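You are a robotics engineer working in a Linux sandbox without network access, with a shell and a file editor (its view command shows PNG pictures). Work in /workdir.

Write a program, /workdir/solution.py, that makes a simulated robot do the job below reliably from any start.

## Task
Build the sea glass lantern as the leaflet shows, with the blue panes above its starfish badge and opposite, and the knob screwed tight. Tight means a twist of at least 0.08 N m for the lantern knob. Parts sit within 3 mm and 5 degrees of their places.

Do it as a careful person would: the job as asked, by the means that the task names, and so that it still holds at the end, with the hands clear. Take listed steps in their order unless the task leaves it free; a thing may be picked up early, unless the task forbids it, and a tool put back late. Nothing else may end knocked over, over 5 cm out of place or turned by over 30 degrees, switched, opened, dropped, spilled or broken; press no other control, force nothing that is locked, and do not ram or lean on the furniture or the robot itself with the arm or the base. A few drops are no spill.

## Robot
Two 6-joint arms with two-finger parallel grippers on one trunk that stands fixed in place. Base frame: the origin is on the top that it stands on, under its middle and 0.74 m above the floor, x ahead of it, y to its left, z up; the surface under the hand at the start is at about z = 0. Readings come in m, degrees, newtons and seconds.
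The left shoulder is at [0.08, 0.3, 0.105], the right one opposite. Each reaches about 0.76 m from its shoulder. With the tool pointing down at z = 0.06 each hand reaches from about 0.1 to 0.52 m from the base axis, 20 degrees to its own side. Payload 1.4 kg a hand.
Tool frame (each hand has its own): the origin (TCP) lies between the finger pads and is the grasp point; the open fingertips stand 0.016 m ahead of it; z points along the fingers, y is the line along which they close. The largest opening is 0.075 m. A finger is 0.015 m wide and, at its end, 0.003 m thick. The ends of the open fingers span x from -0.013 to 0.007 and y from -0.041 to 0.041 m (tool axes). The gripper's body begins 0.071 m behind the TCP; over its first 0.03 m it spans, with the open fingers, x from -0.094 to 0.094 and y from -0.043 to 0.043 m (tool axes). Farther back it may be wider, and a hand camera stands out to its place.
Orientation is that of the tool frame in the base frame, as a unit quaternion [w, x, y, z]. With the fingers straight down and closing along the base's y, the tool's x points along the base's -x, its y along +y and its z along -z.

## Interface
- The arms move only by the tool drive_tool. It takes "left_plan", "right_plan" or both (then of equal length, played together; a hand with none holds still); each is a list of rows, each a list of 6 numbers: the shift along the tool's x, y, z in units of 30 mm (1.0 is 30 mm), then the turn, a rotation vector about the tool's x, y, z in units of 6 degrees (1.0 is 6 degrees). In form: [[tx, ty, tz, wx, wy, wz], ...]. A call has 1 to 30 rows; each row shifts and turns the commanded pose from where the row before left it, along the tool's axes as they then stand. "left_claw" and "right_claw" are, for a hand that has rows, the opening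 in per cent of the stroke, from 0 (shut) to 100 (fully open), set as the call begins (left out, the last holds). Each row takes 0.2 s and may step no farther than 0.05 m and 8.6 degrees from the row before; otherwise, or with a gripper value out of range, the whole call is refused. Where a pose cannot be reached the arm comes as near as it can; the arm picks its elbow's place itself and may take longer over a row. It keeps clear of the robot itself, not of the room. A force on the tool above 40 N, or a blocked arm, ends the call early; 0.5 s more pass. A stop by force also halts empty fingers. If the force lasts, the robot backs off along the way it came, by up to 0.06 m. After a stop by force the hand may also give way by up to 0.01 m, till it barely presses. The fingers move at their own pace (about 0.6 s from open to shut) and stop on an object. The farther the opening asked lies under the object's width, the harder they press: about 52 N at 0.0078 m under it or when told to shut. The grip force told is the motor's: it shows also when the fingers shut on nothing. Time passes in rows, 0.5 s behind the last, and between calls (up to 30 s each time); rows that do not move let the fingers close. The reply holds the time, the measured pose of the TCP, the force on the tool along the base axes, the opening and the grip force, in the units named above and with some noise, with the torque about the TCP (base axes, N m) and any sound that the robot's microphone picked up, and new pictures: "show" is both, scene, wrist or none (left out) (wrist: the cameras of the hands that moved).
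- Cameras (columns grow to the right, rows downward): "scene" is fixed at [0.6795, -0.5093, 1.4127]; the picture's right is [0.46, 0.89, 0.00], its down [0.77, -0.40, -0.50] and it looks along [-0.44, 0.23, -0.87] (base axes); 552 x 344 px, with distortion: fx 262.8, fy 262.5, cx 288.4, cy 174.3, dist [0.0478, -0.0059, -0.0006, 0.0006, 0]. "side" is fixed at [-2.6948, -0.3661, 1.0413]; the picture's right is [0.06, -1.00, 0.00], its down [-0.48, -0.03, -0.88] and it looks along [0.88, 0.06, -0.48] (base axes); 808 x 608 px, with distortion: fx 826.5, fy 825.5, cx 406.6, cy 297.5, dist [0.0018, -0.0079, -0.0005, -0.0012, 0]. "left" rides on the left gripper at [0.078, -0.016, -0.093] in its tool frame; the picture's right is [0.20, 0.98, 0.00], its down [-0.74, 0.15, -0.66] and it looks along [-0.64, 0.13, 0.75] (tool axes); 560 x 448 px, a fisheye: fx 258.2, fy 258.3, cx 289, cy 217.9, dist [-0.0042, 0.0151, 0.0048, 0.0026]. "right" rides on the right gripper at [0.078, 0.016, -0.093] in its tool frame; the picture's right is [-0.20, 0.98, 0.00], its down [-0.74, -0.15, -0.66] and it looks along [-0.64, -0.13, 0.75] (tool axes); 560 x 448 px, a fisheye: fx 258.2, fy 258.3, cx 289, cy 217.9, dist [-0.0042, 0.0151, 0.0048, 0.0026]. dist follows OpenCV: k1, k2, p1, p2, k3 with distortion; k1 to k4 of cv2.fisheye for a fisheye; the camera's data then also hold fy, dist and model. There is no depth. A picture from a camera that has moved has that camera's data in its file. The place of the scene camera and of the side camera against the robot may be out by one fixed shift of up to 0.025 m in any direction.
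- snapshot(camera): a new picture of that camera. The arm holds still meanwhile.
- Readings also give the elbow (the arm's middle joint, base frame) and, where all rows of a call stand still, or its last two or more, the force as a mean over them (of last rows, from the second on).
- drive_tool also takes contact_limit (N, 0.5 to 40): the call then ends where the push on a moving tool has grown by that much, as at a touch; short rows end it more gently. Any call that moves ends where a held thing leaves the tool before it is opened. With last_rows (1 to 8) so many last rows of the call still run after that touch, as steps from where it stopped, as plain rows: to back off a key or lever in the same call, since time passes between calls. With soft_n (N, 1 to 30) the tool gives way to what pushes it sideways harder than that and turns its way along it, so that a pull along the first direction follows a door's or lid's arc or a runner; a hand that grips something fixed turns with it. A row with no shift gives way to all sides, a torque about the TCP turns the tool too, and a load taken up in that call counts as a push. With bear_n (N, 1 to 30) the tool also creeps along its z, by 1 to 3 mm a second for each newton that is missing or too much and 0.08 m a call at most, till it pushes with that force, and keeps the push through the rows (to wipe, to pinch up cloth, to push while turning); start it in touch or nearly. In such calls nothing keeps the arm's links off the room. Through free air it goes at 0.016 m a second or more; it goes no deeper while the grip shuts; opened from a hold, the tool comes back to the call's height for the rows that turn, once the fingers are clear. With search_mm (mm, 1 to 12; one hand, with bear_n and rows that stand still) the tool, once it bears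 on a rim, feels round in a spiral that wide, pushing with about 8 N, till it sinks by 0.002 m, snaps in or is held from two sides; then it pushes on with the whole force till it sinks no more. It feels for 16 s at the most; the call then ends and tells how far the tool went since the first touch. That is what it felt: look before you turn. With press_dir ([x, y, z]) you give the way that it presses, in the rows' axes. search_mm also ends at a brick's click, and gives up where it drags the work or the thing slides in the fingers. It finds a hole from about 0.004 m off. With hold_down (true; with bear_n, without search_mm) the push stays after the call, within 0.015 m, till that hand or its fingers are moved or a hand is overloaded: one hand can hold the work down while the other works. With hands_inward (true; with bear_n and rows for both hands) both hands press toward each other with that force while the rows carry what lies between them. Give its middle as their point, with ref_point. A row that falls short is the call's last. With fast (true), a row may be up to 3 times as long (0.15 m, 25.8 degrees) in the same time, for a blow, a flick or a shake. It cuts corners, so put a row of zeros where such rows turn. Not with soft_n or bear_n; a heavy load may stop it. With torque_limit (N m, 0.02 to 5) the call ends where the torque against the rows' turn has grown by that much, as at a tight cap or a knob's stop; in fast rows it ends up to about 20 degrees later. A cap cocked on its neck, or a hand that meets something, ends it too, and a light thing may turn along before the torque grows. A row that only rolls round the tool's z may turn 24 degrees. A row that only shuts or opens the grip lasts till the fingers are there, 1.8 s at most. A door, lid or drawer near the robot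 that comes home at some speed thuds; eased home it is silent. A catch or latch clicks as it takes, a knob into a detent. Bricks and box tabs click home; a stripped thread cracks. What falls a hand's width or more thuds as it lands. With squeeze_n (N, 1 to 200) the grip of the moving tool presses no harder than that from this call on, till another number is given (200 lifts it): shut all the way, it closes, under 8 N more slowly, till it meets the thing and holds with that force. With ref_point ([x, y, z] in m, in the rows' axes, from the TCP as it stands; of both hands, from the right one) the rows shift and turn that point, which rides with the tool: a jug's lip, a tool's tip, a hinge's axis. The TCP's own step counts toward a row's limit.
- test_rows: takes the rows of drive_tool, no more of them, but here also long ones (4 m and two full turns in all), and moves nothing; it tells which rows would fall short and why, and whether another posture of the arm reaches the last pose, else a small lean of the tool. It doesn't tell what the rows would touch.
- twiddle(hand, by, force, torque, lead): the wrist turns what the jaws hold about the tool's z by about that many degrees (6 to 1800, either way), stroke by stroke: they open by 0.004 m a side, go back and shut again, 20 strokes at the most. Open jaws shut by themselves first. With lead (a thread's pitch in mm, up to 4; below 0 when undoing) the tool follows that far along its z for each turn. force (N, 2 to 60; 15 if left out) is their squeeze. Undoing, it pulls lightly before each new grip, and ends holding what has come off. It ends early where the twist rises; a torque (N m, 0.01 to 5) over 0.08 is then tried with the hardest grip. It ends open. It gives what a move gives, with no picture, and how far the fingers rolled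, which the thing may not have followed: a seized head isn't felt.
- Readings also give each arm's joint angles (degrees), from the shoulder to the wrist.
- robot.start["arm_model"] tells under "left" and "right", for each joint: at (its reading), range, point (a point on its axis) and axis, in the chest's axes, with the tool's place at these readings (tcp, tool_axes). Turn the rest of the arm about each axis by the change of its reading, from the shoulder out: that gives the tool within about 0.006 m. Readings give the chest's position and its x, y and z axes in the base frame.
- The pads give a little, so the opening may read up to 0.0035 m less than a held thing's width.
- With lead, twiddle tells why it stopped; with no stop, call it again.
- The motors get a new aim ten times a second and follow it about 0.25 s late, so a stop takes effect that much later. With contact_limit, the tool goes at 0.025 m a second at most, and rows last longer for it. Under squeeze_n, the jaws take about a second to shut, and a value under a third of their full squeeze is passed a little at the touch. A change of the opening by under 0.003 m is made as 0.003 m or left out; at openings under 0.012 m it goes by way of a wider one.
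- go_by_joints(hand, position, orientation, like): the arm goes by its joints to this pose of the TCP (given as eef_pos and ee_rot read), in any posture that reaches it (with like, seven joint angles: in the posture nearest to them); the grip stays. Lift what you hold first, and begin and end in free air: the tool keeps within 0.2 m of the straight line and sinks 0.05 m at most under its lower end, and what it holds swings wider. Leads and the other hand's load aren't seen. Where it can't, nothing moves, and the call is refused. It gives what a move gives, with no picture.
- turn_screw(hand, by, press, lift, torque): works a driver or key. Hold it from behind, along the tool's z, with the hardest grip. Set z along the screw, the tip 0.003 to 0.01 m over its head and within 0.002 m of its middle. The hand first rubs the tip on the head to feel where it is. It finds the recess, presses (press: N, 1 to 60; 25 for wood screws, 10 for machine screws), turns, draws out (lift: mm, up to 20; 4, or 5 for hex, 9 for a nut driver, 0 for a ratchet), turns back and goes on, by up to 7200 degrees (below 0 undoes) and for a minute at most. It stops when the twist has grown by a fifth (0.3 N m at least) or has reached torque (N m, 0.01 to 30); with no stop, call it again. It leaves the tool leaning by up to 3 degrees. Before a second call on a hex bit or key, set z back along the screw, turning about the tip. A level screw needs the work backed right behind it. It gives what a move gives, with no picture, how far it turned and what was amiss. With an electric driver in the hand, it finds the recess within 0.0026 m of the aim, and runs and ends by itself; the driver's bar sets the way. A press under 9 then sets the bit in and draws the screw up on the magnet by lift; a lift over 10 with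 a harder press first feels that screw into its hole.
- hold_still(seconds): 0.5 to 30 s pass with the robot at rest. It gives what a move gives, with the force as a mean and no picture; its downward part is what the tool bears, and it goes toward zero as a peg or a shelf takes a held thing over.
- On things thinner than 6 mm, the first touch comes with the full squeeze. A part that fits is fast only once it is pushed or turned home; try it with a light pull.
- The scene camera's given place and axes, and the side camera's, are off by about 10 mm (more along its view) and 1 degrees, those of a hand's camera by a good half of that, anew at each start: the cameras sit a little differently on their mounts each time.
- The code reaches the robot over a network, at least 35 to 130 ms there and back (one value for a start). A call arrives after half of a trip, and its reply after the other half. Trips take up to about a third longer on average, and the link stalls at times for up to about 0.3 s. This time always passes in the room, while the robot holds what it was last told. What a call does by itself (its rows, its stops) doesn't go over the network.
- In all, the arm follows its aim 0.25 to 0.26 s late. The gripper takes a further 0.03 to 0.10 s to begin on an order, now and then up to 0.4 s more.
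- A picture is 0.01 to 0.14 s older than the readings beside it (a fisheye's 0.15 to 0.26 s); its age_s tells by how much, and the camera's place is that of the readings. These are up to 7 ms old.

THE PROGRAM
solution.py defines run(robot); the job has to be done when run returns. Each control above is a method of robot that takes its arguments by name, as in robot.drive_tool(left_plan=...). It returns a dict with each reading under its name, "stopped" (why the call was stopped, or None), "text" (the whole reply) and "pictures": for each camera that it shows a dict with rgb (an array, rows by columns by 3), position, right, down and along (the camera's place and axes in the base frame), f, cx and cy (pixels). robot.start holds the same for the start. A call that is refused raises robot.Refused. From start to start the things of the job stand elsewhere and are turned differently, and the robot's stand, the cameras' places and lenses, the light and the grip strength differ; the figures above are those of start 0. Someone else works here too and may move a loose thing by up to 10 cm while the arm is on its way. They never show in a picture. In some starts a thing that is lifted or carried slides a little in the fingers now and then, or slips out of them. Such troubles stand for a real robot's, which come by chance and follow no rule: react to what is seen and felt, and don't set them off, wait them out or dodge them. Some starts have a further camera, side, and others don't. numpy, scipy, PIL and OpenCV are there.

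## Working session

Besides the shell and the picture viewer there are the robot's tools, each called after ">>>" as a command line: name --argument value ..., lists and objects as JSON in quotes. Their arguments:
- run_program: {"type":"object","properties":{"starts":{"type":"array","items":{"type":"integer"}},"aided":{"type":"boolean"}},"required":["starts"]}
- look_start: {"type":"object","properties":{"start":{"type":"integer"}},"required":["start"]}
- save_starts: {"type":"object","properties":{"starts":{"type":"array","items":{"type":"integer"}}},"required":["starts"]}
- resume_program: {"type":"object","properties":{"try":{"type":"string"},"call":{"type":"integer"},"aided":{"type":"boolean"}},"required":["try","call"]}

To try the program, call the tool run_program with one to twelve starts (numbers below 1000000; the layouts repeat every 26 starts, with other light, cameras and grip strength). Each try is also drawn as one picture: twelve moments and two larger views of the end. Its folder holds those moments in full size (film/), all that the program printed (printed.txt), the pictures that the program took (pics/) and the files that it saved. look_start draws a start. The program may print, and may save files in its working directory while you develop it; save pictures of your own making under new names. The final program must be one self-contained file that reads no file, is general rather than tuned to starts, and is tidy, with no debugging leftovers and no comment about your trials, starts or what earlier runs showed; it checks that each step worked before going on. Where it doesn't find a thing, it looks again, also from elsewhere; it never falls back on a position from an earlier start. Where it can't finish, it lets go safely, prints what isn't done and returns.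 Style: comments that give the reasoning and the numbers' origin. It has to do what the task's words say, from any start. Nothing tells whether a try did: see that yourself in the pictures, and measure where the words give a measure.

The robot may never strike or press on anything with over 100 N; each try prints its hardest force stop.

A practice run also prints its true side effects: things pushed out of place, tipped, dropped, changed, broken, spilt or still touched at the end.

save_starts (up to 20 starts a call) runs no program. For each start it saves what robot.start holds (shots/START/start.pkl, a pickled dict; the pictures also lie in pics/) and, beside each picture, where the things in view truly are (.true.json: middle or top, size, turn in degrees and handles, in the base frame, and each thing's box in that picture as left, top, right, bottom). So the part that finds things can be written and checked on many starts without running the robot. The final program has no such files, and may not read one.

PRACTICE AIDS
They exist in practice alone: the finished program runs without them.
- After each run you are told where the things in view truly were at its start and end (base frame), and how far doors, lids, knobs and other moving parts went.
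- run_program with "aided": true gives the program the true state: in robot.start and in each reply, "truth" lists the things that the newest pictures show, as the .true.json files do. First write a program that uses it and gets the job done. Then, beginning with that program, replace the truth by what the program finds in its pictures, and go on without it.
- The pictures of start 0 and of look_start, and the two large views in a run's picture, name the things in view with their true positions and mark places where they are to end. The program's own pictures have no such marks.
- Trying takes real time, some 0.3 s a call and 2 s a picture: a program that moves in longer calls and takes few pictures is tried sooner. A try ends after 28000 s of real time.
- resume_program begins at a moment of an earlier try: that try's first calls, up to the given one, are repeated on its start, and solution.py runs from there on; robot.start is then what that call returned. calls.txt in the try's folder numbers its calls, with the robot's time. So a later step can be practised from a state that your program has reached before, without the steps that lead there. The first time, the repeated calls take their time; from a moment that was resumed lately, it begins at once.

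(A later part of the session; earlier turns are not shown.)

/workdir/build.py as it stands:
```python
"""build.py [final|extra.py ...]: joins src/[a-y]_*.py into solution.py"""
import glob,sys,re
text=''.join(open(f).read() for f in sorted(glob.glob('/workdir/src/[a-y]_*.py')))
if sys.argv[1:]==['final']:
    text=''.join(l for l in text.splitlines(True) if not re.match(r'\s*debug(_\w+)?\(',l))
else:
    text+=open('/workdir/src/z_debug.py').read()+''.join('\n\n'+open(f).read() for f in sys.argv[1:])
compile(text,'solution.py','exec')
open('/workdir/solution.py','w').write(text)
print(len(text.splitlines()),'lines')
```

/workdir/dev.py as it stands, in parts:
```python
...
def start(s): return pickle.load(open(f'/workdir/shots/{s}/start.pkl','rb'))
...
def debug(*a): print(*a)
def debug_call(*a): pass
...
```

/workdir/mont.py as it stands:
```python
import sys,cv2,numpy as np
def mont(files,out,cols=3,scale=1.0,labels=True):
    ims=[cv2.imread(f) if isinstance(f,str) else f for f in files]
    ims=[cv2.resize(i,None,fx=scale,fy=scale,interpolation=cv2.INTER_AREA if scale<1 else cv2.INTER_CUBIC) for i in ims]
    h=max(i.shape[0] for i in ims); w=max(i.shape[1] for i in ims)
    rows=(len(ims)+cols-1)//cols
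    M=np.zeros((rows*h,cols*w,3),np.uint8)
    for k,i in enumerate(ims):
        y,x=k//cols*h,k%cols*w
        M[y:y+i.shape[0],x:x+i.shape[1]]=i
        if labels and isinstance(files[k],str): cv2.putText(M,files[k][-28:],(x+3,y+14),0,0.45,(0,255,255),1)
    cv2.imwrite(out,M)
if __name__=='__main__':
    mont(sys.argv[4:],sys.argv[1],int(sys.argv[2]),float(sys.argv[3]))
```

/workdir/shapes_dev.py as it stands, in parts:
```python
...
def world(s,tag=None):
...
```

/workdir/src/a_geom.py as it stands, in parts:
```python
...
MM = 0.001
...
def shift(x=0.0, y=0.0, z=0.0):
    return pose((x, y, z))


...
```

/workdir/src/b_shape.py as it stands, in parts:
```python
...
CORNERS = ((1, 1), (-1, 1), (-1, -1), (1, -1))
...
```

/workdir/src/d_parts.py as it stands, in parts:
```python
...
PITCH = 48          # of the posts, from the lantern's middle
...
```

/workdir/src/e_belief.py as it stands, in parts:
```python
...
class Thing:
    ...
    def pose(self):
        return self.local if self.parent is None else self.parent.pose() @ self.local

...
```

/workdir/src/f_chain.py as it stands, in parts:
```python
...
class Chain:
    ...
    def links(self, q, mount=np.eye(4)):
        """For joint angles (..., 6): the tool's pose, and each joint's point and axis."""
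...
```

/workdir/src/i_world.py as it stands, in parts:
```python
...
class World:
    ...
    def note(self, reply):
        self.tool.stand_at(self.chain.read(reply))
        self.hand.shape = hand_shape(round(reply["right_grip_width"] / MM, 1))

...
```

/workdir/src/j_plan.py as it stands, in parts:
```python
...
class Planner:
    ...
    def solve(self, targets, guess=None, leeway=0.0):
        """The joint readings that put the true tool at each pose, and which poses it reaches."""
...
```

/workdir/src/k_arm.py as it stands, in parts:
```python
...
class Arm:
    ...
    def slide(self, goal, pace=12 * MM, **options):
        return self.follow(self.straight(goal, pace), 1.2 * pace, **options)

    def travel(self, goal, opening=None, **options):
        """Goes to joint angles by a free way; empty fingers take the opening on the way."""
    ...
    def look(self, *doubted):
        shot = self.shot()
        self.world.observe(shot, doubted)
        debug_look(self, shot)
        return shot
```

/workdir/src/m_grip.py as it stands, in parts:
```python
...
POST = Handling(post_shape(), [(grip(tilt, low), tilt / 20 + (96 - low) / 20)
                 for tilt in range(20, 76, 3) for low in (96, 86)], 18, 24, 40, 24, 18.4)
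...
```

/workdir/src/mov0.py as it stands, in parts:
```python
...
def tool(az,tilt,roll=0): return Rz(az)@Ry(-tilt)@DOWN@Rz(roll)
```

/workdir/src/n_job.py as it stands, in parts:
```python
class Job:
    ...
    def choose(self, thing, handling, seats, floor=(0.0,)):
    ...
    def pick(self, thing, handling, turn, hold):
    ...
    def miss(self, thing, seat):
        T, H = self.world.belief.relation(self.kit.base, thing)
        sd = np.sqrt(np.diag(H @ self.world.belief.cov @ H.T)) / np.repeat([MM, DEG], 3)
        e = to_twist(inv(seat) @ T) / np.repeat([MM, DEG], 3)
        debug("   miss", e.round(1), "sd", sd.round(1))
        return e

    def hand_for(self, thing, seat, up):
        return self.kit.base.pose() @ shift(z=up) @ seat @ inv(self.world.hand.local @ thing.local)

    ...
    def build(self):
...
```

>>> run_program --starts '[1,2]' --aided true

```text
start 1: the program crashed; ended at 137 s after 44 calls; force stops 0; side effects: none; picture: runs/008_start1/film.png
truly, at the start (base frame, m): lantern post middle [0.587, -0.454, 0.069], turned -45.0 degrees; lantern post middle [0.626, -0.414, 0.069], turned -45.0 degrees; lantern post middle [0.666, -0.375, 0.069], turned -45.0 degrees; lantern post middle [0.706, -0.335, 0.069], turned -45.0 degrees; blue mosaic pane middle [0.255, 0.122, 0.055], turned -44.0 degrees; green mosaic pane middle [0.138, 0.001, 0.055], turned -44.0 degrees; green mosaic pane middle [0.216, 0.081, 0.055], turned -44.0 degrees; blue mosaic pane middle [0.177, 0.041, 0.055], turned -44.0 degrees; brass candle holder middle [0.213, -0.059, 0.019], turned -44.0 degrees; battery candle middle [0.265, -0.11, 0.037], turned -44.0 degrees; lantern top frame middle [0.322, 0.002, 0.013], turned -44.0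 degrees; lantern roof middle [0.576, -0.265, 0.039], turned -45.0 degrees; lantern knob middle [0.5, -0.325, 0.024], turned -1.0 degrees; lantern base middle [0.398, -0.175, 0.019], turned -45.0 degrees; lantern post board middle [0.578, -0.327, 0.012], turned -45.0 degrees; lantern pane board middle [0.249, 0.01, 0.011], turned -44.0 degrees
truly, at the end (base frame, m): lantern post middle [0.587, -0.454, 0.069], turned -45.0 degrees; lantern post middle [0.626, -0.414, 0.069], turned -45.0 degrees; lantern post middle [0.666, -0.375, 0.069], turned -45.0 degrees; lantern post middle [0.429, -0.138, 0.041], turned 46.0 degrees; blue mosaic pane middle [0.255, 0.122, 0.055], turned -44.0 degrees; green mosaic pane middle [0.138, 0.001, 0.055], turned -44.0 degrees; green mosaic pane middle [0.216, 0.081, 0.055], turned -44.0 degrees; blue mosaic pane middle [0.177, 0.041, 0.055], turned -44.0 degrees; brass candle holder middle [0.398, -0.175, 0.043], turned -53.0 degrees; battery candle middle [0.398, -0.175, 0.065], turned -131.0 degrees; lantern top frame middle [0.322, 0.002, 0.013], turned -44.0 degrees; lantern roof middle [0.576, -0.265, 0.039], turned -45.0 degrees; lantern knob middle [0.5, -0.325, 0.024], turned -1.0 degrees; lantern base middle [0.398, -0.175, 0.019], turned -45.0 degrees; lantern post board middle [0.578, -0.327, 0.012], turned -45.0 degrees; lantern leaflet middle [0.555, 0.06, 0.133], turned -45.0 degrees
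Traceback (most recent call last):
  File "solution.py", line 1816, in run
    Job(robot).build()
    ~~~~~~~~~~~~~~~~^^
  File "solution.py", line 1805, in build
    self.mount(post, POST, [seat])
    ~~~~~~~~~~^^^^^^^^^^^^^^^^^^^^
  File "solution.py", line 1793, in mount
    self.pick(thing, handling, turn, hold)
    ~~~~~~~~~^^^^^^^^^^^^^^^^^^^^^^^^^^^^^
  File "solution.py", line 1728, in pick
    arm.travel(self.aside(thing.pose() @ hold, handling.open, 45 * MM)[1], handling.open, rest=3, show="wrist")
    ~~~~~~~~~~^^^^^^^^^^^^^^^^^^^^^^^^^^^^^^^^^^^^^^^^^^^^^^^^^^^^^^^^^^^^^^^^^^^^^^^^^^^^^^^^^^^^^^^^^^^^^^^^^
  File "solution.py", line 1466, in travel
    if self.follow(route, **options):
       ~~~~~~~~~~~^^^^^^^^^^^^^^^^^^
  File "solution.py", line 1436, in follow
    stopped = self.run(aims, rest, **options)
  File "solution.py", line 1416, in run
    stopped = self.send(rows[first:first + 30],
  File "solution.py", line 1400, in send
    self.reply = self.robot.drive_tool(right_plan=np.round(rows, 5).tolist(), **options)
                 ~~~~~~~~~~~~~~~~~~~~~^^^^^^^^^^^^^^^^^^^^^^^^^^^^^^^^^^^^^^^^^^^^^^^^^^
Refused: row 1 steps farther than a row can; nothing moved

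start 2: the program ran to its end; ended at 124 s after 43 calls; force stops 0; side effects: none; picture: runs/008_start2/film.png
truly, at the start (base frame, m): lantern post middle [0.587, -0.454, 0.069], turned -45.0 degrees; lantern post middle [0.626, -0.414, 0.069], turned -45.0 degrees; lantern post middle [0.666, -0.375, 0.069], turned -45.0 degrees; lantern post middle [0.706, -0.335, 0.069], turned -45.0 degrees; blue mosaic pane middle [0.253, 0.117, 0.055], turned -45.0 degrees; green mosaic pane middle [0.134, -0.001, 0.055], turned -45.0 degrees; green mosaic pane middle [0.214, 0.078, 0.055], turned -45.0 degrees; blue mosaic pane middle [0.174, 0.038, 0.055], turned -45.0 degrees; battery candle middle [0.229, -0.136, 0.037], turned 149.0 degrees; lantern top frame middle [0.319, -0.004, 0.013], turned -45.0 degrees; lantern roof middle [0.576, -0.265, 0.039], turned -45.0 degrees; lantern knob middle [0.449, -0.337, 0.024], turned -103.0 degrees; lantern base middle [0.398, -0.175, 0.019], turned -45.0 degrees; lantern post board middle [0.578, -0.327, 0.012], turned -45.0 degrees; lantern pane board middle [0.246, 0.006, 0.011], turned -45.0 degrees; lantern leaflet middle [0.636, -0.037, 0.133], turned -48.0 degrees
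truly, at the end (base frame, m): lantern post middle [0.587, -0.454, 0.069], turned -45.0 degrees; lantern post middle [0.627, -0.414, 0.069], turned -45.0 degrees; lantern post middle [0.666, -0.375, 0.069], turned -45.0 degrees; lantern post middle [0.467, -0.174, 0.075], turned 46.0 degrees; blue mosaic pane middle [0.253, 0.117, 0.055], turned -45.0 degrees; green mosaic pane middle [0.134, -0.001, 0.055], turned -45.0 degrees; green mosaic pane middle [0.214, 0.078, 0.055], turned -45.0 degrees; blue mosaic pane middle [0.174, 0.038, 0.055], turned -45.0 degrees; brass candle holder middle [0.399, -0.174, 0.043], turned -57.0 degrees; battery candle middle [0.398, -0.175, 0.065], turned -162.0 degrees; lantern top frame middle [0.319, -0.004, 0.013], turned -45.0 degrees; lantern roof middle [0.576, -0.265, 0.039], turned -45.0 degrees; lantern knob middle [0.449, -0.337, 0.024], turned -103.0 degrees; lantern base middle [0.399, -0.175, 0.019], turned -44.0 degrees; lantern leaflet middle [0.636, -0.037, 0.133], turned -48.0 degrees; lantern post board middle [0.578, -0.327, 0.012], turned -45.0 degrees
not done: no way to the grip
```

```bash
cd /workdir; wc -l solution.py; cut -c1-330 runs/008_start1/log.txt | grep -v "seed" | tail -75
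```

```text
1856 solution.py
   L13  base 0.96 roof 0.90 frame 0.97 board 0.65 board 0.93 post 0.90 post 0.97 post 0.97 post 0.95 holde 0.87 knob 0.82
   miss [ 0.3 -0.2  0.2 -0.1  0.1  0.1] sd [0.2 0.2 0.2 0.2 0.2 9.3]
  #17 t60 rows 6 bear_n=15 F [ 1.  1. 14.] w 48.9/26 dq [0. 0. 0. 0. 0. 0.] 
   L14  base 0.95(1.4) roof 0.92 frame 0.98 board 0.52 board 0.90 post 0.91 post 0.97 post 0.97 post 0.99 holde 0.87 knob 0.80
   miss [ 0.5 -0.3 -0.3 -0.2 -0.3  0.2] sd [0.2 0.1 0.2 0.2 0.2 9.3]
  #18 t61 rows 2 right_c=96.0 F [-0.  3. 14.] w 71.4/0 dq [ 0.3 -0.  -0.2  0.1 -1.2  0.3] 
  #19 t63 rows 7  F [-0.  1. -2.] w 71.8/0 dq [ 0.1  0.6  1.  -1.2 -0.8  0.5] 
   L15  base 0.93(2.0) roof 0.92 frame 0.96 board 0.86 board 0.86 post 0.95 post 0.97 post 0.79 holde 0.95(6.2) knob 0.83
   miss [-0.6  0.1  0.  -0.3 -0.1  0.1] sd [ 0.6  0.4  0.7  0.6  0.6 10.6]
===== candle
choose candle cost 0.6 tilt 0 let go 0.0 pickable 11
  #20 t66 rows 8 right_c=85.3 F [1. 2. 0.] w 64.0/0 dq [-0.3  0.7  0.5 -0.5 -1.   0.4] 
   L16  base 0.89 leafl 0.90(3.7) roof 0.87 frame 1.00 board 0.81 pane 0.57 pane 0.68 pane 0.99 pane 0.96 board 0.94 post 0.98 post 1.00 post 1.00 holde 0.92 candl 0.94 knob 0.85
  #21 t68 rows 6  F [ 0. -0.  1.] w 64.0/0 dq [-0.3  0.7 -0.  -0.2 -1.   0.3] 
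   L17  base 0.90 leafl 0.96(1.9) roof 0.89 frame 1.00 board 0.68 pane 0.57 pane 0.51 pane 0.96 pane 0.98 board 0.95 post 1.00 post 1.00 post 0.94 holde 0.90 candl 0.99 knob 0.82
  #22 t70 rows 4  F [-0. -0.  2.] w 64.0/0 dq [-0.1  0.6  0.  -0.2 -0.9  0.3] 
grip miss [-0.27  2.27  1.66 -0.4   0.32 -0.22]
  #23 t74 rows 6 right_c=0 squeeze=20 F [0. 0. 0.] w 37.0/16 dq [-0.   0.7  0.3 -0.5 -0.9  0.3] 
  #24 t76 rows 6  F [ 1.  1. -2.] w 37.0/16 dq [-0.   0.9  0.2 -0.7 -0.8  0.3] 
   L18  base 0.89 leafl 1.00(1.5) roof 0.90 frame 0.99 board 0.65 pane 0.51 pane 0.47 pane 0.99 pane 0.98 board 0.95 post 1.00 post 1.00 post 0.93 holde 0.90 candl 0.96(3.0) knob 0.86
in hand [ 2.54 -0.38  3.5  -0.27 -1.86 -0.14] opening 0.037
  #25 t80 rows 20  F [-2. -1. -0.] w 37.0/16 dq [ 0.1  0.6  0.6 -1.   0.3 -0.6] 
   L19  base 0.94(1.2) leafl 0.99(2.1) roof 0.93 board 0.72 board 0.94 holde 0.82 candl 0.91 knob 0.81
   miss [-1.6 -2.  35.1 -0.8  0.3  0.4] sd [0.3 0.3 0.4 0.3 0.3 7.4]
  #26 t82 rows 6  F [3. 1. 1.] w 37.0/16 dq [ 0.   1.2 -0.  -0.1  0.2 -0.6] 
   L20  base 0.96 leafl 1.00(1.9) roof 0.88 board 0.69 board 0.97 holde 0.93 candl 0.92 knob 0.86
   miss [-0.1  0.5 21.4 -0.2  0.2  0. ] sd [0.2 0.2 0.3 0.3 0.2 7.4]
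  #27 t84 rows 4  F [3. 1. 0.] w 37.0/15 dq [-0.   1.1  0.3 -0.3 -0.5 -0.6] 
   L21  base 0.96 leafl 1.00(1.8) roof 0.92 board 0.70 board 0.93 holde 0.89 candl 0.93 knob 0.93
   miss [ 0.2  0.1 18.9 -0.2  0.2 -0.1] sd [0.2 0.2 0.3 0.2 0.2 7.4]
  #28 t87 rows 11 contact=10 F [2. 0. 4.] w 37.0/16 dq [-0.   0.6  0.4 -0.  -0.4 -0.5] 
   miss [-0.  -0.4 -0.2  0.3 -0.2 -0.1] sd [0.5 0.7 0.5 0.3 0.2 7.4]
   L22  base 0.97 leafl 1.00(1.5) roof 0.93 board 0.72 board 0.94 holde 0.86 candl 0.94 knob 0.90
   miss [ 0.2 -0.7  0.1  0.2 -0.1 -0.2] sd [0.2 0.2 0.3 0.2 0.2 7.4]
  #29 t88 rows 6 bear_n=15 F [ 1. -2. 13.] w 37.0/16 dq [0. 0. 0. 0. 0. 0.] 
   L23  base 0.93(2.1) leafl 0.99(2.6) roof 0.83 board 0.72 board 0.88 holde 0.69 candl 0.96 knob 0.81
   miss [-0.2 -0.3 -0.3  0.8 -0.2 -0.3] sd [0.2 0.2 0.3 0.2 0.2 7.4]
  #30 t90 rows 2 right_c=85.3 F [ 2. -0. 16.] w 63.6/0 dq [-0.   0.1 -0.3 -1.6 -1.4  0.7] 
  #31 t92 rows 7  F [-0.  0. -2.] w 63.8/0 dq [ 0.1  0.6  1.4 -2.1  0.1  0.8] 
   L24  base 0.99(1.8) leafl 0.99(1.4) roof 0.96 board 0.70 board 0.90 holde 0.67 candl 0.96(10.2) knob 0.85
   miss [-1.4  1.  -0.2  2.   3.4 -0.9] sd [1.1 0.6 0.9 0.7 1.  9. ]
===== post
choose post cost 3.7 tilt 68 let go 0.0 pickable 6
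  #32 t96 rows 17 right_c=56.0 F [-8. -1. -2.] w 42.0/0 dq [-0.   0.3  0.3  0.1 -0.1  0.8] 
   L25  board 1.00 post 0.98(2.6) post 0.96 post 0.94 post 0.97
  #33 t98 rows 7  F [0. 0. 2.] w 42.0/0 dq [-0.1  0.   0.8 -1.   0.9  0.5] 
   L26  board 0.86 post 0.98 post 0.93 post 0.98 post 0.96
  #34 t100 rows 4  F [-10.  -1.  -1.] w 42.0/0 dq [-0.1  0.3  0.6 -2.1  1.2  0. ] 
grip miss [-4.73 -1.48  0.48  0.41 -0.71 -0.12]
  #35 t103 rows 6 right_c=0 squeeze=40 F [-7. -1.  0.] w 17.4/36 dq [-0.   0.5  0.1 -1.5  1.2 -0. ] 
  #36 t105 rows 7  F [-7. -1. -2.] w 17.4/37 dq [-0.1  0.1  1.  -1.9  1.1 -0.1] 
   L27  board 1.00 post 0.97 post 0.89 post 0.95 post 0.97(1.9)
in hand [-4.5   2.29 -3.3   1.16  1.05 -0.13] opening 0.0174
  #37 t110 rows 22  F [-0.  1.  2.] w 17.2/36 dq [ 0.5  0.4  1.  -1.3  1.9  0.7] 
   L28  leafl 0.94(2.5) roof 0.89 board 1.00 post 0.95 post 0.99
   miss [-0.2 -0.8 36.2 -0.4  0.5 -0.5] sd [1.3 0.4 0.4 0.2 0.8 0.6]
  #38 t112 rows 6  F [0. 1. 2.] w 17.2/36 dq [ 0.5  0.7  0.8 -1.2  1.7  0.5] 
   L29  leafl 0.93(2.1) roof 0.78 frame 1.00 board 1.00 post 1.00 post 0.99 candl 0.82(1.0)
   miss [ 0.8 -2.1 20.1 -0.5  0.5 -0.4] sd [1.2 0.3 0.3 0.2 0.7 0.5]
  #39 t113 rows 4  F [2. 0. 2.] w 17.2/36 dq [ 0.5  1.   0.5 -0.7  1.7 -0.7] 
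   L30  leafl 0.96(1.7) roof 0.76 frame 1.00 board 1.00 post 1.00 post 0.98 candl 0.81
   miss [ 0.6 -1.7 19.9 -0.5  0.5 -0.4] sd [1.1 0.3 0.3 0.1 0.7 0.4]
  #40 t116 rows 11 contact=10 F [-3.  1.  9.] w 17.4/36 dq [ 0.5  0.5  0.2 -5.6 -1.2  0.8] 
   miss [18.6 -4.1 16.  -1.3 -4.2  1.2] sd [1.3 0.9 1.  0.2 0.7 0.4]
   L31  leafl 0.97(1.9) roof 0.43(4.1) board 0.66 post 1.00(17.7) candl 0.57
   miss [ 1.3 -4.5 15.9 -1.8  3.5  0.9] sd [2.5 0.8 1.1 0.5 2.  0.9]
  #41 t133 rows 3 bear_n=12 search_=4 F [-1.  2.  9.] w 17.2/36 dq [0. 0. 0. 0. 0. 0.] the right tool went since the first touch: [-0.001, -0.0003, -0.0022]
   L32  leafl 0.86(1.8) roof 0.80(4.4) post 0.93(3.5) candl 0.71
   miss [ 3.6 -5.5 15.8 -3.3  2.3  3.3] sd [1.8 0.5 0.8 0.3 1.5 0.6]
  #42 t134 rows 2 right_c=56.0 F [-2.  0.  3.] w 42.2/0 dq [ 0.1  0.5  0.2  6.5  3.4 -0.9] 
  #43 t136 rows 7  F [3. 0. 0.] w 42.2/0 dq [ 0.7  0.6 -0.6  6.7  5.7  0.1] 
   L33  base 0.92(1.9) leafl 0.89(1.0) roof 0.80 frame 0.99 pane 0.99 board 0.96 post 1.00 post 1.00 post 0.40(2.8) holde 0.90 candl 0.89 knob 0.76
   miss [-20.2   0.1 -10.8  -0.    8.6   0.5] sd [2.4 1.6 1.4 1.1 1.8 1.2]
===== post
choose post cost 3.0 tilt 56 let go 0.0 pickable 3
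```

```bash
cd /workdir; wc -l src/[a-y]_*.py | tr '\n' ' '; echo; grep -E "^  #" runs/008_start1/log.txt | head -16 | cut -c1-120;  grep -v seed runs/008_start2/log.txt | cut -c1-250 | tail -28; python mont.py v/a.png 3 0.6 runs/008_start1/L0{26,27,28,30,31,33}.jpg
```

```text
   91 src/a_geom.py   161 src/b_shape.py    89 src/c_view.py   180 src/d_parts.py    90 src/e_belief.py   130 src/f_chain.py   108 src/g_fit.py   172 src/h_search.py   207 src/i_world.py   139 src/j_plan.py   119 src/k_arm.py   115 src/l_kit.py    80 src/m_grip.py   138 src/n_job.py  1819 total 
  #1 t2 rows 4 right_c=10.7 F [2. 1. 2.] w 8.6/0 dq [-0.2  0.2 -0.2  1.1 -0.7  0.7] 
  #2 t3 rows 6  F [0. 0. 0.] w 8.6/0 dq [ 0.  -0.2  0.3 -0.4 -0.4  0.6] 
  #3 t6 rows 10  F [-2. -1. -1.] w 8.6/0 dq [-0.  -0.4  0.5  0.  -0.1  0.1] 
  #4 t8 rows 10  F [1. 2. 2.] w 8.6/0 dq [-0.3 -0.2  0.2 -0.5 -0.5 -0.6] 
  #5 t11 rows 11  F [-2. -2. -3.] w 8.6/0 dq [-0.1 -0.3  0.4  0.3  0.4 -0.7] 
  #6 t14 rows 8  F [2. 0. 1.] w 8.6/0 dq [-0.  -0.   0.3 -0.8 -0.5  0.5] 
  #7 t16 rows 8  F [-1. -0. -1.] w 8.6/0 dq [-0.2 -0.3  0.4 -0.6 -0.6  0.4] 
  #8 t40 rows 20 right_c=96.0 F [0. 0. 1.] w 71.8/0 dq [-0.  -0.  -0.3 -0.2  0.4 -0.6] 
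  #9 t42 rows 6  F [-0. -0.  2.] w 71.8/0 dq [-0.  -0.2 -0.2  0.3  0.4 -0.5] 
  #10 t44 rows 4  F [ 0. -0.  2.] w 71.8/0 dq [-0.1 -0.2 -0.3  0.4  0.4 -0.5] 
  #11 t47 rows 6 right_c=0 squeeze=25 F [-1. -1.  1.] w 48.9/26 dq [ 0.1 -0.2  0.   0.1  0.3 -0.2] 
  #12 t49 rows 6  F [ 0.  0. -3.] w 48.9/26 dq [-0.   0.2  0.1 -0.4  0.3 -0.2] 
  #13 t52 rows 14  F [-3. -1. -1.] w 48.9/26 dq [ 0.  -0.2  0.3  0.1 -0.1  0.7] 
  #14 t55 rows 7  F [-1. -0.  1.] w 48.9/26 dq [-0.1 -0.3  0.1 -0.1  0.3  0.6] 
  #15 t56 rows 4  F [ 0. -0.  1.] w 48.9/26 dq [ 0.1 -0.2 -0.2 -0.   0.3 -0.4] 
  #16 t58 rows 7 contact=10 F [4. 1. 9.] w 48.9/25 dq [0. 0. 0. 0. 0. 0.] stopped in row 6 (right hand): the force on th
  #33 t100 rows 3 right_c=56.0 F [-8. -2. -1.] w 42.1/0 dq [-0.2  0.8  0.2  0.  -0.7 -0.5] 
   L25  board 1.00 post 0.94 post 0.90 post 0.94(1.3) post 0.95
  #34 t102 rows 6  F [-1.  0.  2.] w 42.1/0 dq [-0.   1.  -0.5  0.5 -0.9  0.8] 
   L26  board 0.74 post 0.90 post 0.91 post 0.97 post 0.92
  #35 t104 rows 4  F [-7. -1. -0.] w 42.1/0 dq [-0.   0.9 -0.3  0.6  0.3  0.9] 
grip miss [1.57 1.2  0.26 0.02 0.12 0.03]
  #36 t107 rows 6 right_c=0 squeeze=40 F [-7. -1.  0.] w 17.5/37 dq [-0.   0.9 -0.3  0.5  0.4  0.9] 
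  #37 t109 rows 7  F [-1.  0. -2.] w 17.5/37 dq [-0.   1.   0.8 -1.3  0.3  0.7] 
   L27  board 1.00 post 0.92 post 0.91 post 0.95(1.5) post 0.98(1.1)
in hand [-0.02 -0.48  2.26 -0.29  0.19 -0.12] opening 0.0175
  #38 t114 rows 21  F [-0.  1.  2.] w 17.5/37 dq [-0.2  0.6  0.6 -0.4  0.4  0.7] 
   L28  leafl 0.82(2.1) roof 0.82(1.8) board 1.00 post 0.98 post 0.98
   miss [-2.5 -1.  34.5 -0.1  0.2 -0.4] sd [1.3 0.4 0.5 0.2 0.8 0.6]
  #39 t116 rows 6  F [-0. -0.  2.] w 17.5/37 dq [-0.1  0.9  0.2 -0.   0.5  0.5] 
   L29  leafl 0.91(1.3) roof 0.48 frame 0.92(1.6) board 0.96 post 1.00(2.3) post 0.99 candl 0.50(1.6)
   miss [-0.8 -1.8 19.9 -0.1  0.4 -0.5] sd [1.1 0.4 0.4 0.2 0.7 0.5]
  #40 t117 rows 4  F [ 3. -0.  1.] w 17.5/37 dq [-0.1  1.   0.4 -0.1  0.7 -0.2] 
   L30  leafl 0.88(1.3) roof 0.78 frame 0.93 board 0.95 post 1.00 post 0.98 candl 0.49(1.9)
   miss [-1.5 -0.1 18.8  0.3  0.3 -0.5] sd [1.  0.3 0.3 0.1 0.7 0.4]
  #41 t120 rows 11 contact=10 F [-4. -2.  7.] w 17.5/37 dq [-0.1  0.6  0.4 -1.2  0.2  0.4] 
   miss [ 3.5  1.3 -0.3  0.1 -0.8  0.3] sd [1.2 0.8 1.  0.2 0.7 0.4]
   L31  base 0.86(1.8) leafl 0.95 roof 0.75 board 0.93 post 0.98 post 0.98 holde 1.00 candl 0.94(1.3)
   miss [ 3.7 -0.5  0.5  0.  -0.8  0.1] sd [1.  0.2 0.3 0.1 0.7 0.4]
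  #42 t122 rows 6 bear_n=15 F [-6. -4. 11.] w 17.5/38 dq [0. 0. 0. 0. 0. 0.] 
   L32  base 0.60 leafl 0.89 roof 0.76 board 0.90 post 1.00 post 0.94(11.3) holde 0.33 candl 0.40
   miss [ 3.1 -0.8 -1.  -0.5  1.   0. ] sd [2.7 0.6 1.2 0.4 2.2 0.9]
  #43 t124 rows 2 right_c=56.0 F [-3. -2.  6.] w 42.3/0 dq [ 0.2  0.7  0.2  2.3  0.7 -0.8] 
TROUBLE no way to the grip
```

View /workdir/v/a.png

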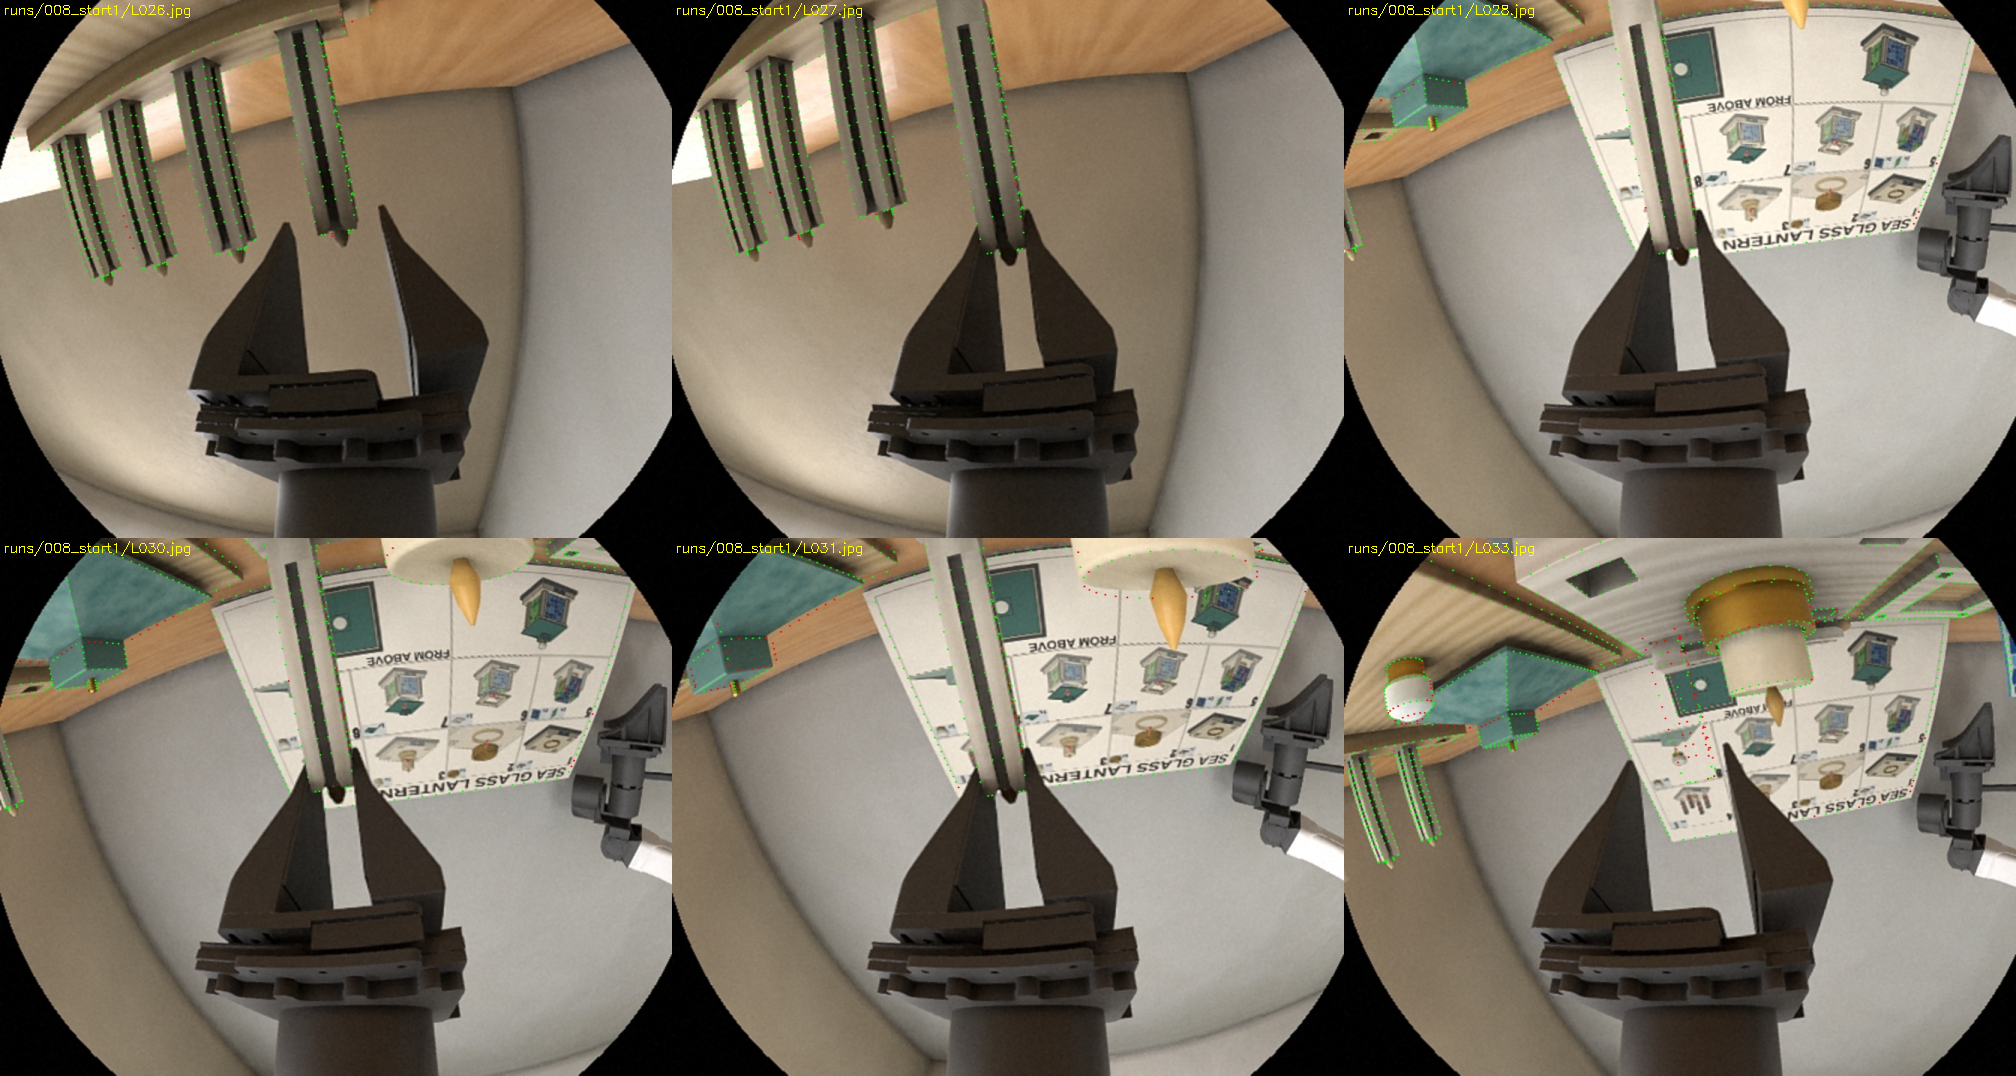

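```bash
cd /workdir
mkdir -p exp; cat > exp/x1.py <<'E'
def run(robot):
    j = Job(robot); arm, world, kit = j.arm, j.world, j.kit
    foot = world.chain.points[0]
    far = lambda T: -np.linalg.norm(T[:2, 3] - foot[:2])
    sockets = sorted((shift(x * PITCH * MM, y * PITCH * MM, 13.6 * MM) for x, y in CORNERS), key=lambda seat: far(kit.base.pose() @ seat))
    post = sorted(kit.posts, key=lambda post: far(post.pose()))[-1]
    POST.costs += 3 * (POST.grips[:, 2, 3] > 0.098)
    turn, hold, seat, let_go, used = j.choose(post, POST, [sockets[1]])
    j.pick(post, POST, turn, hold)
    def sync():
        T = world.chain.links(arm.tool.q)[0]
        x, y, z, w = Rotation.from_matrix(T[:3, :3]).as_quat()
        arm.aim = arm.tool.q.copy()
        arm.reply = robot.go_by_joints(hand="right", position=T[:3, 3].tolist(), orientation=[w, x, y, z])
        world.note(arm.reply); debug_call(arm, [], {"sync": 1})
    arm.travel(j.planner.solve(j.hand_for(post, seat, 0.045)[None])[0][0], rest=3, show="wrist")
    arm.look(post); j.miss(post, seat)
    sync()
    rs = np.random.default_rng(int(robot.start["right_eef_pos"][0] * 1e4))
    offs = [(0, 0)] + [tuple(r * np.array([np.cos(a), np.sin(a)])) for r, a in zip(rs.uniform(1, 3.5, 17), np.arange(17) * np.pi / 2 + rs.normal(size=17) * 0.2)]
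    for dx, dy in offs:
        s2 = seat @ shift(dx * MM, dy * MM)
        arm.slide(j.hand_for(post, s2, 0.030), 5 * MM, rest=1)
        arm.slide(j.hand_for(post, s2, 0.0205), 3 * MM, rest=3, show="wrist")
        arm.look(post); e = j.miss(post, seat)
        d = arm.droop.copy()
        arm.slide(j.hand_for(post, s2, 0.008), 2.5 * MM, rest=3, show="wrist")
        arm.droop = d
        arm.look(post); f = j.miss(post, seat)
        debug("HOP", e[:3].round(1), e[3:].round(1), "->", f[:3].round(1), f[3:].round(1), np.round(arm.reply["right_mean force"]))
        arm.slide(j.hand_for(post, s2, 0.030), 5 * MM, rest=1); arm.droop = d
    for k in range(4):
        arm.slide(j.hand_for(post, seat, 0.030), 5 * MM, rest=1)
        arm.slide(j.hand_for(post, seat, 0.0205), 3 * MM, rest=1)
        d = arm.droop.copy()
        arm.slide(j.hand_for(post, seat, 0.008), 2.5 * MM, rest=3); arm.droop = d
        if j.miss(post, seat)[2] < 12: break
    for up in (4, 0, -4, -10, -20, 5, 10, 15):
        arm.slide(j.hand_for(post, seat, up * MM), 2.5 * MM, rest=3, show="wrist"); arm.droop = d
        arm.look(post); f = j.miss(post, seat)
        debug("PUSH", up, f.round(1), np.round(arm.reply["right_mean force"]))
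E
python build.py exp/x1.py
```

```text
1899 lines
```

>>> run_program --starts '[1,2]' --aided true

```text
start 1: the program crashed; ended at 199 s after 100 calls; force stops 0; side effects: lantern base is still touched; lantern post1 is still touched; picture: runs/009_start1/film.png
truly, at the start (base frame, m): lantern post middle [0.587, -0.454, 0.069], turned -45.0 degrees; lantern post middle [0.626, -0.414, 0.069], turned -45.0 degrees; lantern post middle [0.666, -0.375, 0.069], turned -45.0 degrees; lantern post middle [0.706, -0.335, 0.069], turned -45.0 degrees; blue mosaic pane middle [0.255, 0.122, 0.055], turned -44.0 degrees; green mosaic pane middle [0.138, 0.001, 0.055], turned -44.0 degrees; green mosaic pane middle [0.216, 0.081, 0.055], turned -44.0 degrees; blue mosaic pane middle [0.177, 0.041, 0.055], turned -44.0 degrees; brass candle holder middle [0.213, -0.059, 0.019], turned -44.0 degrees; battery candle middle [0.265, -0.11, 0.037], turned -44.0 degrees; lantern top frame middle [0.322, 0.002, 0.013], turned -44.0 degrees; lantern roof middle [0.576, -0.265, 0.039], turned -45.0 degrees; lantern knob middle [0.5, -0.325, 0.024], turned -1.0 degrees; lantern base middle [0.398, -0.175, 0.019], turned -45.0 degrees; lantern post board middle [0.578, -0.327, 0.012], turned -45.0 degrees; lantern pane board middle [0.249, 0.01, 0.011], turned -44.0 degrees
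truly, at the end (base frame, m): lantern post middle [0.395, -0.111, 0.093], turned 45.0 degrees; lantern post middle [0.627, -0.414, 0.069], turned -45.0 degrees; lantern post middle [0.666, -0.375, 0.069], turned -45.0 degrees; lantern post middle [0.706, -0.335, 0.069], turned -45.0 degrees; blue mosaic pane middle [0.255, 0.122, 0.055], turned -44.0 degrees; green mosaic pane middle [0.138, 0.001, 0.055], turned -44.0 degrees; green mosaic pane middle [0.216, 0.081, 0.055], turned -44.0 degrees; blue mosaic pane middle [0.177, 0.041, 0.055], turned -44.0 degrees; brass candle holder middle [0.213, -0.059, 0.019], turned -44.0 degrees; battery candle middle [0.265, -0.11, 0.037], turned -44.0 degrees; lantern top frame middle [0.322, 0.002, 0.013], turned -44.0 degrees; lantern roof middle [0.576, -0.265, 0.039], turned -45.0 degrees; lantern knob middle [0.5, -0.325, 0.024], turned -1.0 degrees; lantern base middle [0.398, -0.175, 0.019], turned -45.0 degrees; lantern leaflet middle [0.555, 0.06, 0.133], turned -45.0 degrees; lantern pane board middle [0.249, 0.01, 0.011], turned -44.0 degrees
Traceback (most recent call last):
  File "solution.py", line 1897, in run
    arm.slide(j.hand_for(post, seat, up * MM), 2.5 * MM, rest=3, show="wrist"); arm.droop = d
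    ~~~~~~~~~^^^^^^^^^^^^^^^^^^^^^^^^^^^^^^^^^^^^^^^^^^^^^^^^^^^^^^^^^^^^^^^^^
  File "solution.py", line 1453, in slide
    return self.follow(self.straight(goal, pace), 1.2 * pace, **options)
                       ~~~~~~~~~~~~~^^^^^^^^^^^^
  File "solution.py", line 1449, in straight
    raise Trouble("the arm cannot go straight there")
<run_path>.Trouble: the arm cannot go straight there

start 2: the program crashed; ended at 206 s after 100 calls; force stops 1, the hardest at 40 N; side effects: lantern base is still touched; lantern post1 is still touched; picture: runs/009_start2/film.png
truly, at the start (base frame, m): lantern post middle [0.587, -0.454, 0.069], turned -45.0 degrees; lantern post middle [0.626, -0.414, 0.069], turned -45.0 degrees; lantern post middle [0.666, -0.375, 0.069], turned -45.0 degrees; lantern post middle [0.706, -0.335, 0.069], turned -45.0 degrees; blue mosaic pane middle [0.253, 0.117, 0.055], turned -45.0 degrees; green mosaic pane middle [0.134, -0.001, 0.055], turned -45.0 degrees; green mosaic pane middle [0.214, 0.078, 0.055], turned -45.0 degrees; blue mosaic pane middle [0.174, 0.038, 0.055], turned -45.0 degrees; battery candle middle [0.229, -0.136, 0.037], turned 149.0 degrees; lantern top frame middle [0.319, -0.004, 0.013], turned -45.0 degrees; lantern roof middle [0.576, -0.265, 0.039], turned -45.0 degrees; lantern knob middle [0.449, -0.337, 0.024], turned -103.0 degrees; lantern base middle [0.398, -0.175, 0.019], turned -45.0 degrees; lantern post board middle [0.578, -0.327, 0.012], turned -45.0 degrees; lantern pane board middle [0.246, 0.006, 0.011], turned -45.0 degrees; lantern leaflet middle [0.636, -0.037, 0.133], turned -48.0 degrees
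truly, at the end (base frame, m): lantern post middle [0.405, -0.106, 0.108], turned 46.0 degrees; lantern post middle [0.627, -0.414, 0.069], turned -45.0 degrees; lantern post middle [0.666, -0.375, 0.069], turned -45.0 degrees; lantern post middle [0.706, -0.335, 0.069], turned -45.0 degrees; blue mosaic pane middle [0.253, 0.117, 0.055], turned -45.0 degrees; green mosaic pane middle [0.134, -0.001, 0.055], turned -45.0 degrees; green mosaic pane middle [0.214, 0.078, 0.055], turned -45.0 degrees; blue mosaic pane middle [0.174, 0.038, 0.055], turned -45.0 degrees; battery candle middle [0.229, -0.136, 0.037], turned 149.0 degrees; lantern top frame middle [0.319, -0.004, 0.013], turned -45.0 degrees; lantern roof middle [0.576, -0.265, 0.039], turned -45.0 degrees; lantern knob middle [0.449, -0.337, 0.024], turned -103.0 degrees; lantern base middle [0.399, -0.174, 0.019], turned -45.0 degrees; lantern pane board middle [0.246, 0.006, 0.011], turned -45.0 degrees; lantern leaflet middle [0.636, -0.037, 0.133], turned -48.0 degrees; lantern post board middle [0.579, -0.327, 0.012], turned -45.0 degrees
Traceback (most recent call last):
  File "solution.py", line 1897, in run
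    arm.slide(j.hand_for(post, seat, up * MM), 2.5 * MM, rest=3, show="wrist"); arm.droop = d
    ~~~~~~~~~^^^^^^^^^^^^^^^^^^^^^^^^^^^^^^^^^^^^^^^^^^^^^^^^^^^^^^^^^^^^^^^^^
  File "solution.py", line 1453, in slide
    return self.follow(self.straight(goal, pace), 1.2 * pace, **options)
                       ~~~~~~~~~~~~~^^^^^^^^^^^^
  File "solution.py", line 1449, in straight
    raise Trouble("the arm cannot go straight there")
<run_path>.Trouble: the arm cannot go straight there
```

```bash
cd /workdir; grep -hE "HOP|PUSH|sync|choose|in hand" runs/009_start*/log.txt | cut -c1-200
```

```text
choose post cost 5.0 tilt 38 let go 0.0 pickable 28
in hand [-1.16 -0.57 -0.76 -0.18  0.14 -0.11] opening 0.0174
  #14 t52 rows 0 sync=1 F [-1.  0.  1.] w 17.4/36 dq [-0.   0.1 -0.   0.   0.1 -0. ] 
HOP [-0.8 -0.9 20.6] [-0.1  0.  -0.2] -> [-2.2 -0.1 18.4] [0.  7.5 0.5] [1. 0. 8.]
HOP [-0.3  0.3 18.8] [ 0.   0.2 -0. ] -> [-0.7 -0.   6.5] [ 0.1  0.5 -0.1] [-1.  0.  2.]
HOP [-0.7  2.8 19.4] [ 0.1  0.2 -0.4] -> [ 2.9  1.7 19.9] [-0.1  3.5 -0.6] [-1. -1.  8.]
HOP [-3.2 -1.6 19.4] [-0.2  0.3  0.1] -> [-5.6 -1.  18.8] [-0.2  5.9  0.5] [-1. -0.  6.]
HOP [-0.2 -0.9 17.5] [-0.1  0.3 -0. ] -> [-0.1  0.   7.7] [ 0.1 -0.1  0. ] [-0.  0.  2.]
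HOP [ 2.5 -0.7 19.2] [-0.1  0.  -0.2] -> [14.4 -3.4 19.1] [-1.1 -2.8  0.5] [-2. -1.  6.]
HOP [ 0.2  1.3 18.7] [-0.   0.1 -0.1] -> [-3.9  0.7 17.7] [-0.5  4.7  0.4] [-1. -0.  6.]
HOP [-3.7 -0.8 18.7] [-0.   0.4 -0.1] -> [-0.2  0.  10.2] [-0.2 -0.2  0.4] [0. 1. 2.]
HOP [ 0.4 -3.  18.6] [-0.1  0.4 -0.3] -> [10.1 -4.9 18.4] [-1.2 -2.4  0.5] [-2. -1.  6.]
HOP [ 0.7  0.1 17.5] [ 0.4  0.3 -0.2] -> [3.5 0.4 8. ] [ 0.4 -0.3 -0.2] [-2. -2.  4.]
HOP [-1.1  1.7 17.7] [-0.1  0.6  0. ] -> [-2.5  0.5 16.8] [-0.6  3.8  0.7] [-1. -0.  6.]
HOP [-3.4 -0.2 17.4] [ 0.3  0.9 -0.3] -> [-0.5  0.5  7.9] [0.2 0.2 0. ] [0. 1. 2.]
HOP [-1.8 -0.9 16.5] [0.5 0.6 0.3] -> [ 2.  -0.2 10.7] [ 0.1 -0.5  0.8] [-2. -0.  5.]
HOP [-0.  -0.2 16.1] [ 0.6  1.2 -0.3] -> [-0.4  0.1  7.2] [ 0.3  2.2 -0.7] [-4. -2.  5.]
HOP [-2.1  1.7 17. ] [ 0.1  0.9 -0.2] -> [-1.3  0.3  6.3] [-0.3  0.6 -0.2] [0. 0. 2.]
HOP [-2.6  1.4 17.8] [0.2 0.8 0.1] -> [-0.1 -0.   7.1] [-0.3 -0.1  0.4] [-1.  1.  3.]
HOP [-1.  -0.7 16.4] [ 0.6  0.8 -0. ] -> [ 2.3 -0.6  8.8] [ 0.4 -0.2  0.3] [-2.  1.  4.]
HOP [-0.4  0.4 16.7] [ 0.4  1.  -0.1] -> [1.7 0.  8.1] [ 0.1  0.2 -0.1] [-0. -0.  3.]
PUSH 4 [-5.2 -1.5 13.4 -2.1  2.1  2.4] [2. 1. 3.]
PUSH 0 [-24.1   0.4  15.1   0.4  15.8   0. ] [-2. -3. 11.]
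choose post cost 5.0 tilt 38 let go 0.0 pickable 27
in hand [-2.88  0.81 -0.81  0.42  0.65  0.18] opening 0.0175
  #14 t52 rows 0 sync=1 F [1. 1. 1.] w 17.5/37 dq [0.  0.  0.  0.  0.1 0.1] 
HOP [-2.2 -0.4 20.7] [-0.2  0.2 -0.1] -> [-1.8 -0.4 19. ] [-0.3  5.5 -0.1] [0. 0. 9.]
HOP [ 0.1  0.2 19.4] [ 0.2  0.3 -0.1] -> [ 1.8 -0.3 10.2] [ 0.2  0.1 -0.1] [-0.  0.  2.]
HOP [-1.7  1.3 22.6] [-0.1  0.2 -0.4] -> [-0.2  0.5 18.9] [-0.3  3.1 -0.1] [-1. -0.  7.]
HOP [-4.3 -1.9 19.5] [-0.1  0.2 -0. ] -> [-3.4 -1.1 18.9] [-0.4  4.9  0.5] [-0. -1.  7.]
HOP [-1.  -1.8 20.5] [-0.1  0.6  0.1] -> [ 0.4 -0.4 16.3] [-0.8  2.2  1.1] [-2. -1.  6.]
HOP [ 0.8 -1.4 18.5] [ 0.2  0.8 -0.5] -> [ 2.8 -1.6 17.4] [-1.   1.9  0.7] [-2. -1.  6.]
HOP [-1.2  2.1 18.7] [ 0.3  0.7 -0.2] -> [ 6.2 -0.3 14.7] [-0.3 -1.5  0.1] [-2. -1.  5.]
HOP [-6.1 -1.3 18.2] [ 0.3  1.  -0.2] -> [-7.4 -1.6 17.5] [-0.5  4.4  1.1] [-1. -1.  6.]
HOP [-2.5 -1.3 18.1] [ 0.3  1.1 -0.1] -> [ 6.1 -0.1 14.1] [ 0.  -1.4  0.8] [-2. -1.  5.]
HOP [-1.2  0.2 17. ] [ 0.5  1.  -0.1] -> [-3.2 -0.3 16.3] [-0.4  4.8  0.4] [-1. -1.  6.]
HOP [-2.5  1.6 17.2] [ 0.3  0.9 -0.4] -> [-0.2  0.3  7.2] [-0.2  0.5 -0.7] [ 0. -1.  2.]
HOP [-4.5  0.  18.8] [ 0.3  0.5 -0.1] -> [ 0.1  0.1 12. ] [-0.  -0.8  0.4] [1. 1. 3.]
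HOP [-1.4 -1.4 17.5] [0.1 0.4 0. ] -> [ 4.6 -0.7 14.1] [-0.3 -1.3  1. ] [-2. -0.  5.]
HOP [ 1.7 -3.  17.4] [ 0.3  0.7 -0.6] -> [ 1.4 -3.3 17.6] [-0.8  2.5  0.3] [-1. -1.  5.]
HOP [-1.4  2.8 17.7] [ 0.4  1.  -0. ] -> [ 4.2  0.7 15.1] [-0.5 -1.6 -0.2] [-1. -4.  8.]
HOP [-6.4  0.6 17. ] [0.3 2.9 0.2] -> [ 3.9 -1.4 19.1] [-0.2 -2.3  0.6] [-3. -3. 11.]
HOP [-1.  -2.9 16.9] [0.3 0.9 0. ] -> [ 5.8 -5.7 17.9] [-0.8 -1.9  0.1] [-2. -4. 11.]
HOP [-1.2 -0.8 16.1] [ 0.4  1.2 -0.1] -> [ 8.2 -2.3 20.1] [-0.8 -2.3 -0. ] [-2. -3. 11.]
PUSH 4 [ 2.3 -1.  22.8 -0.4 -0.2  0. ] [-6. -5. 17.]
PUSH 0 [10.8 -7.8 32.2 -3.4 -5.5 -0.3] [-15. -12.  36.]
```

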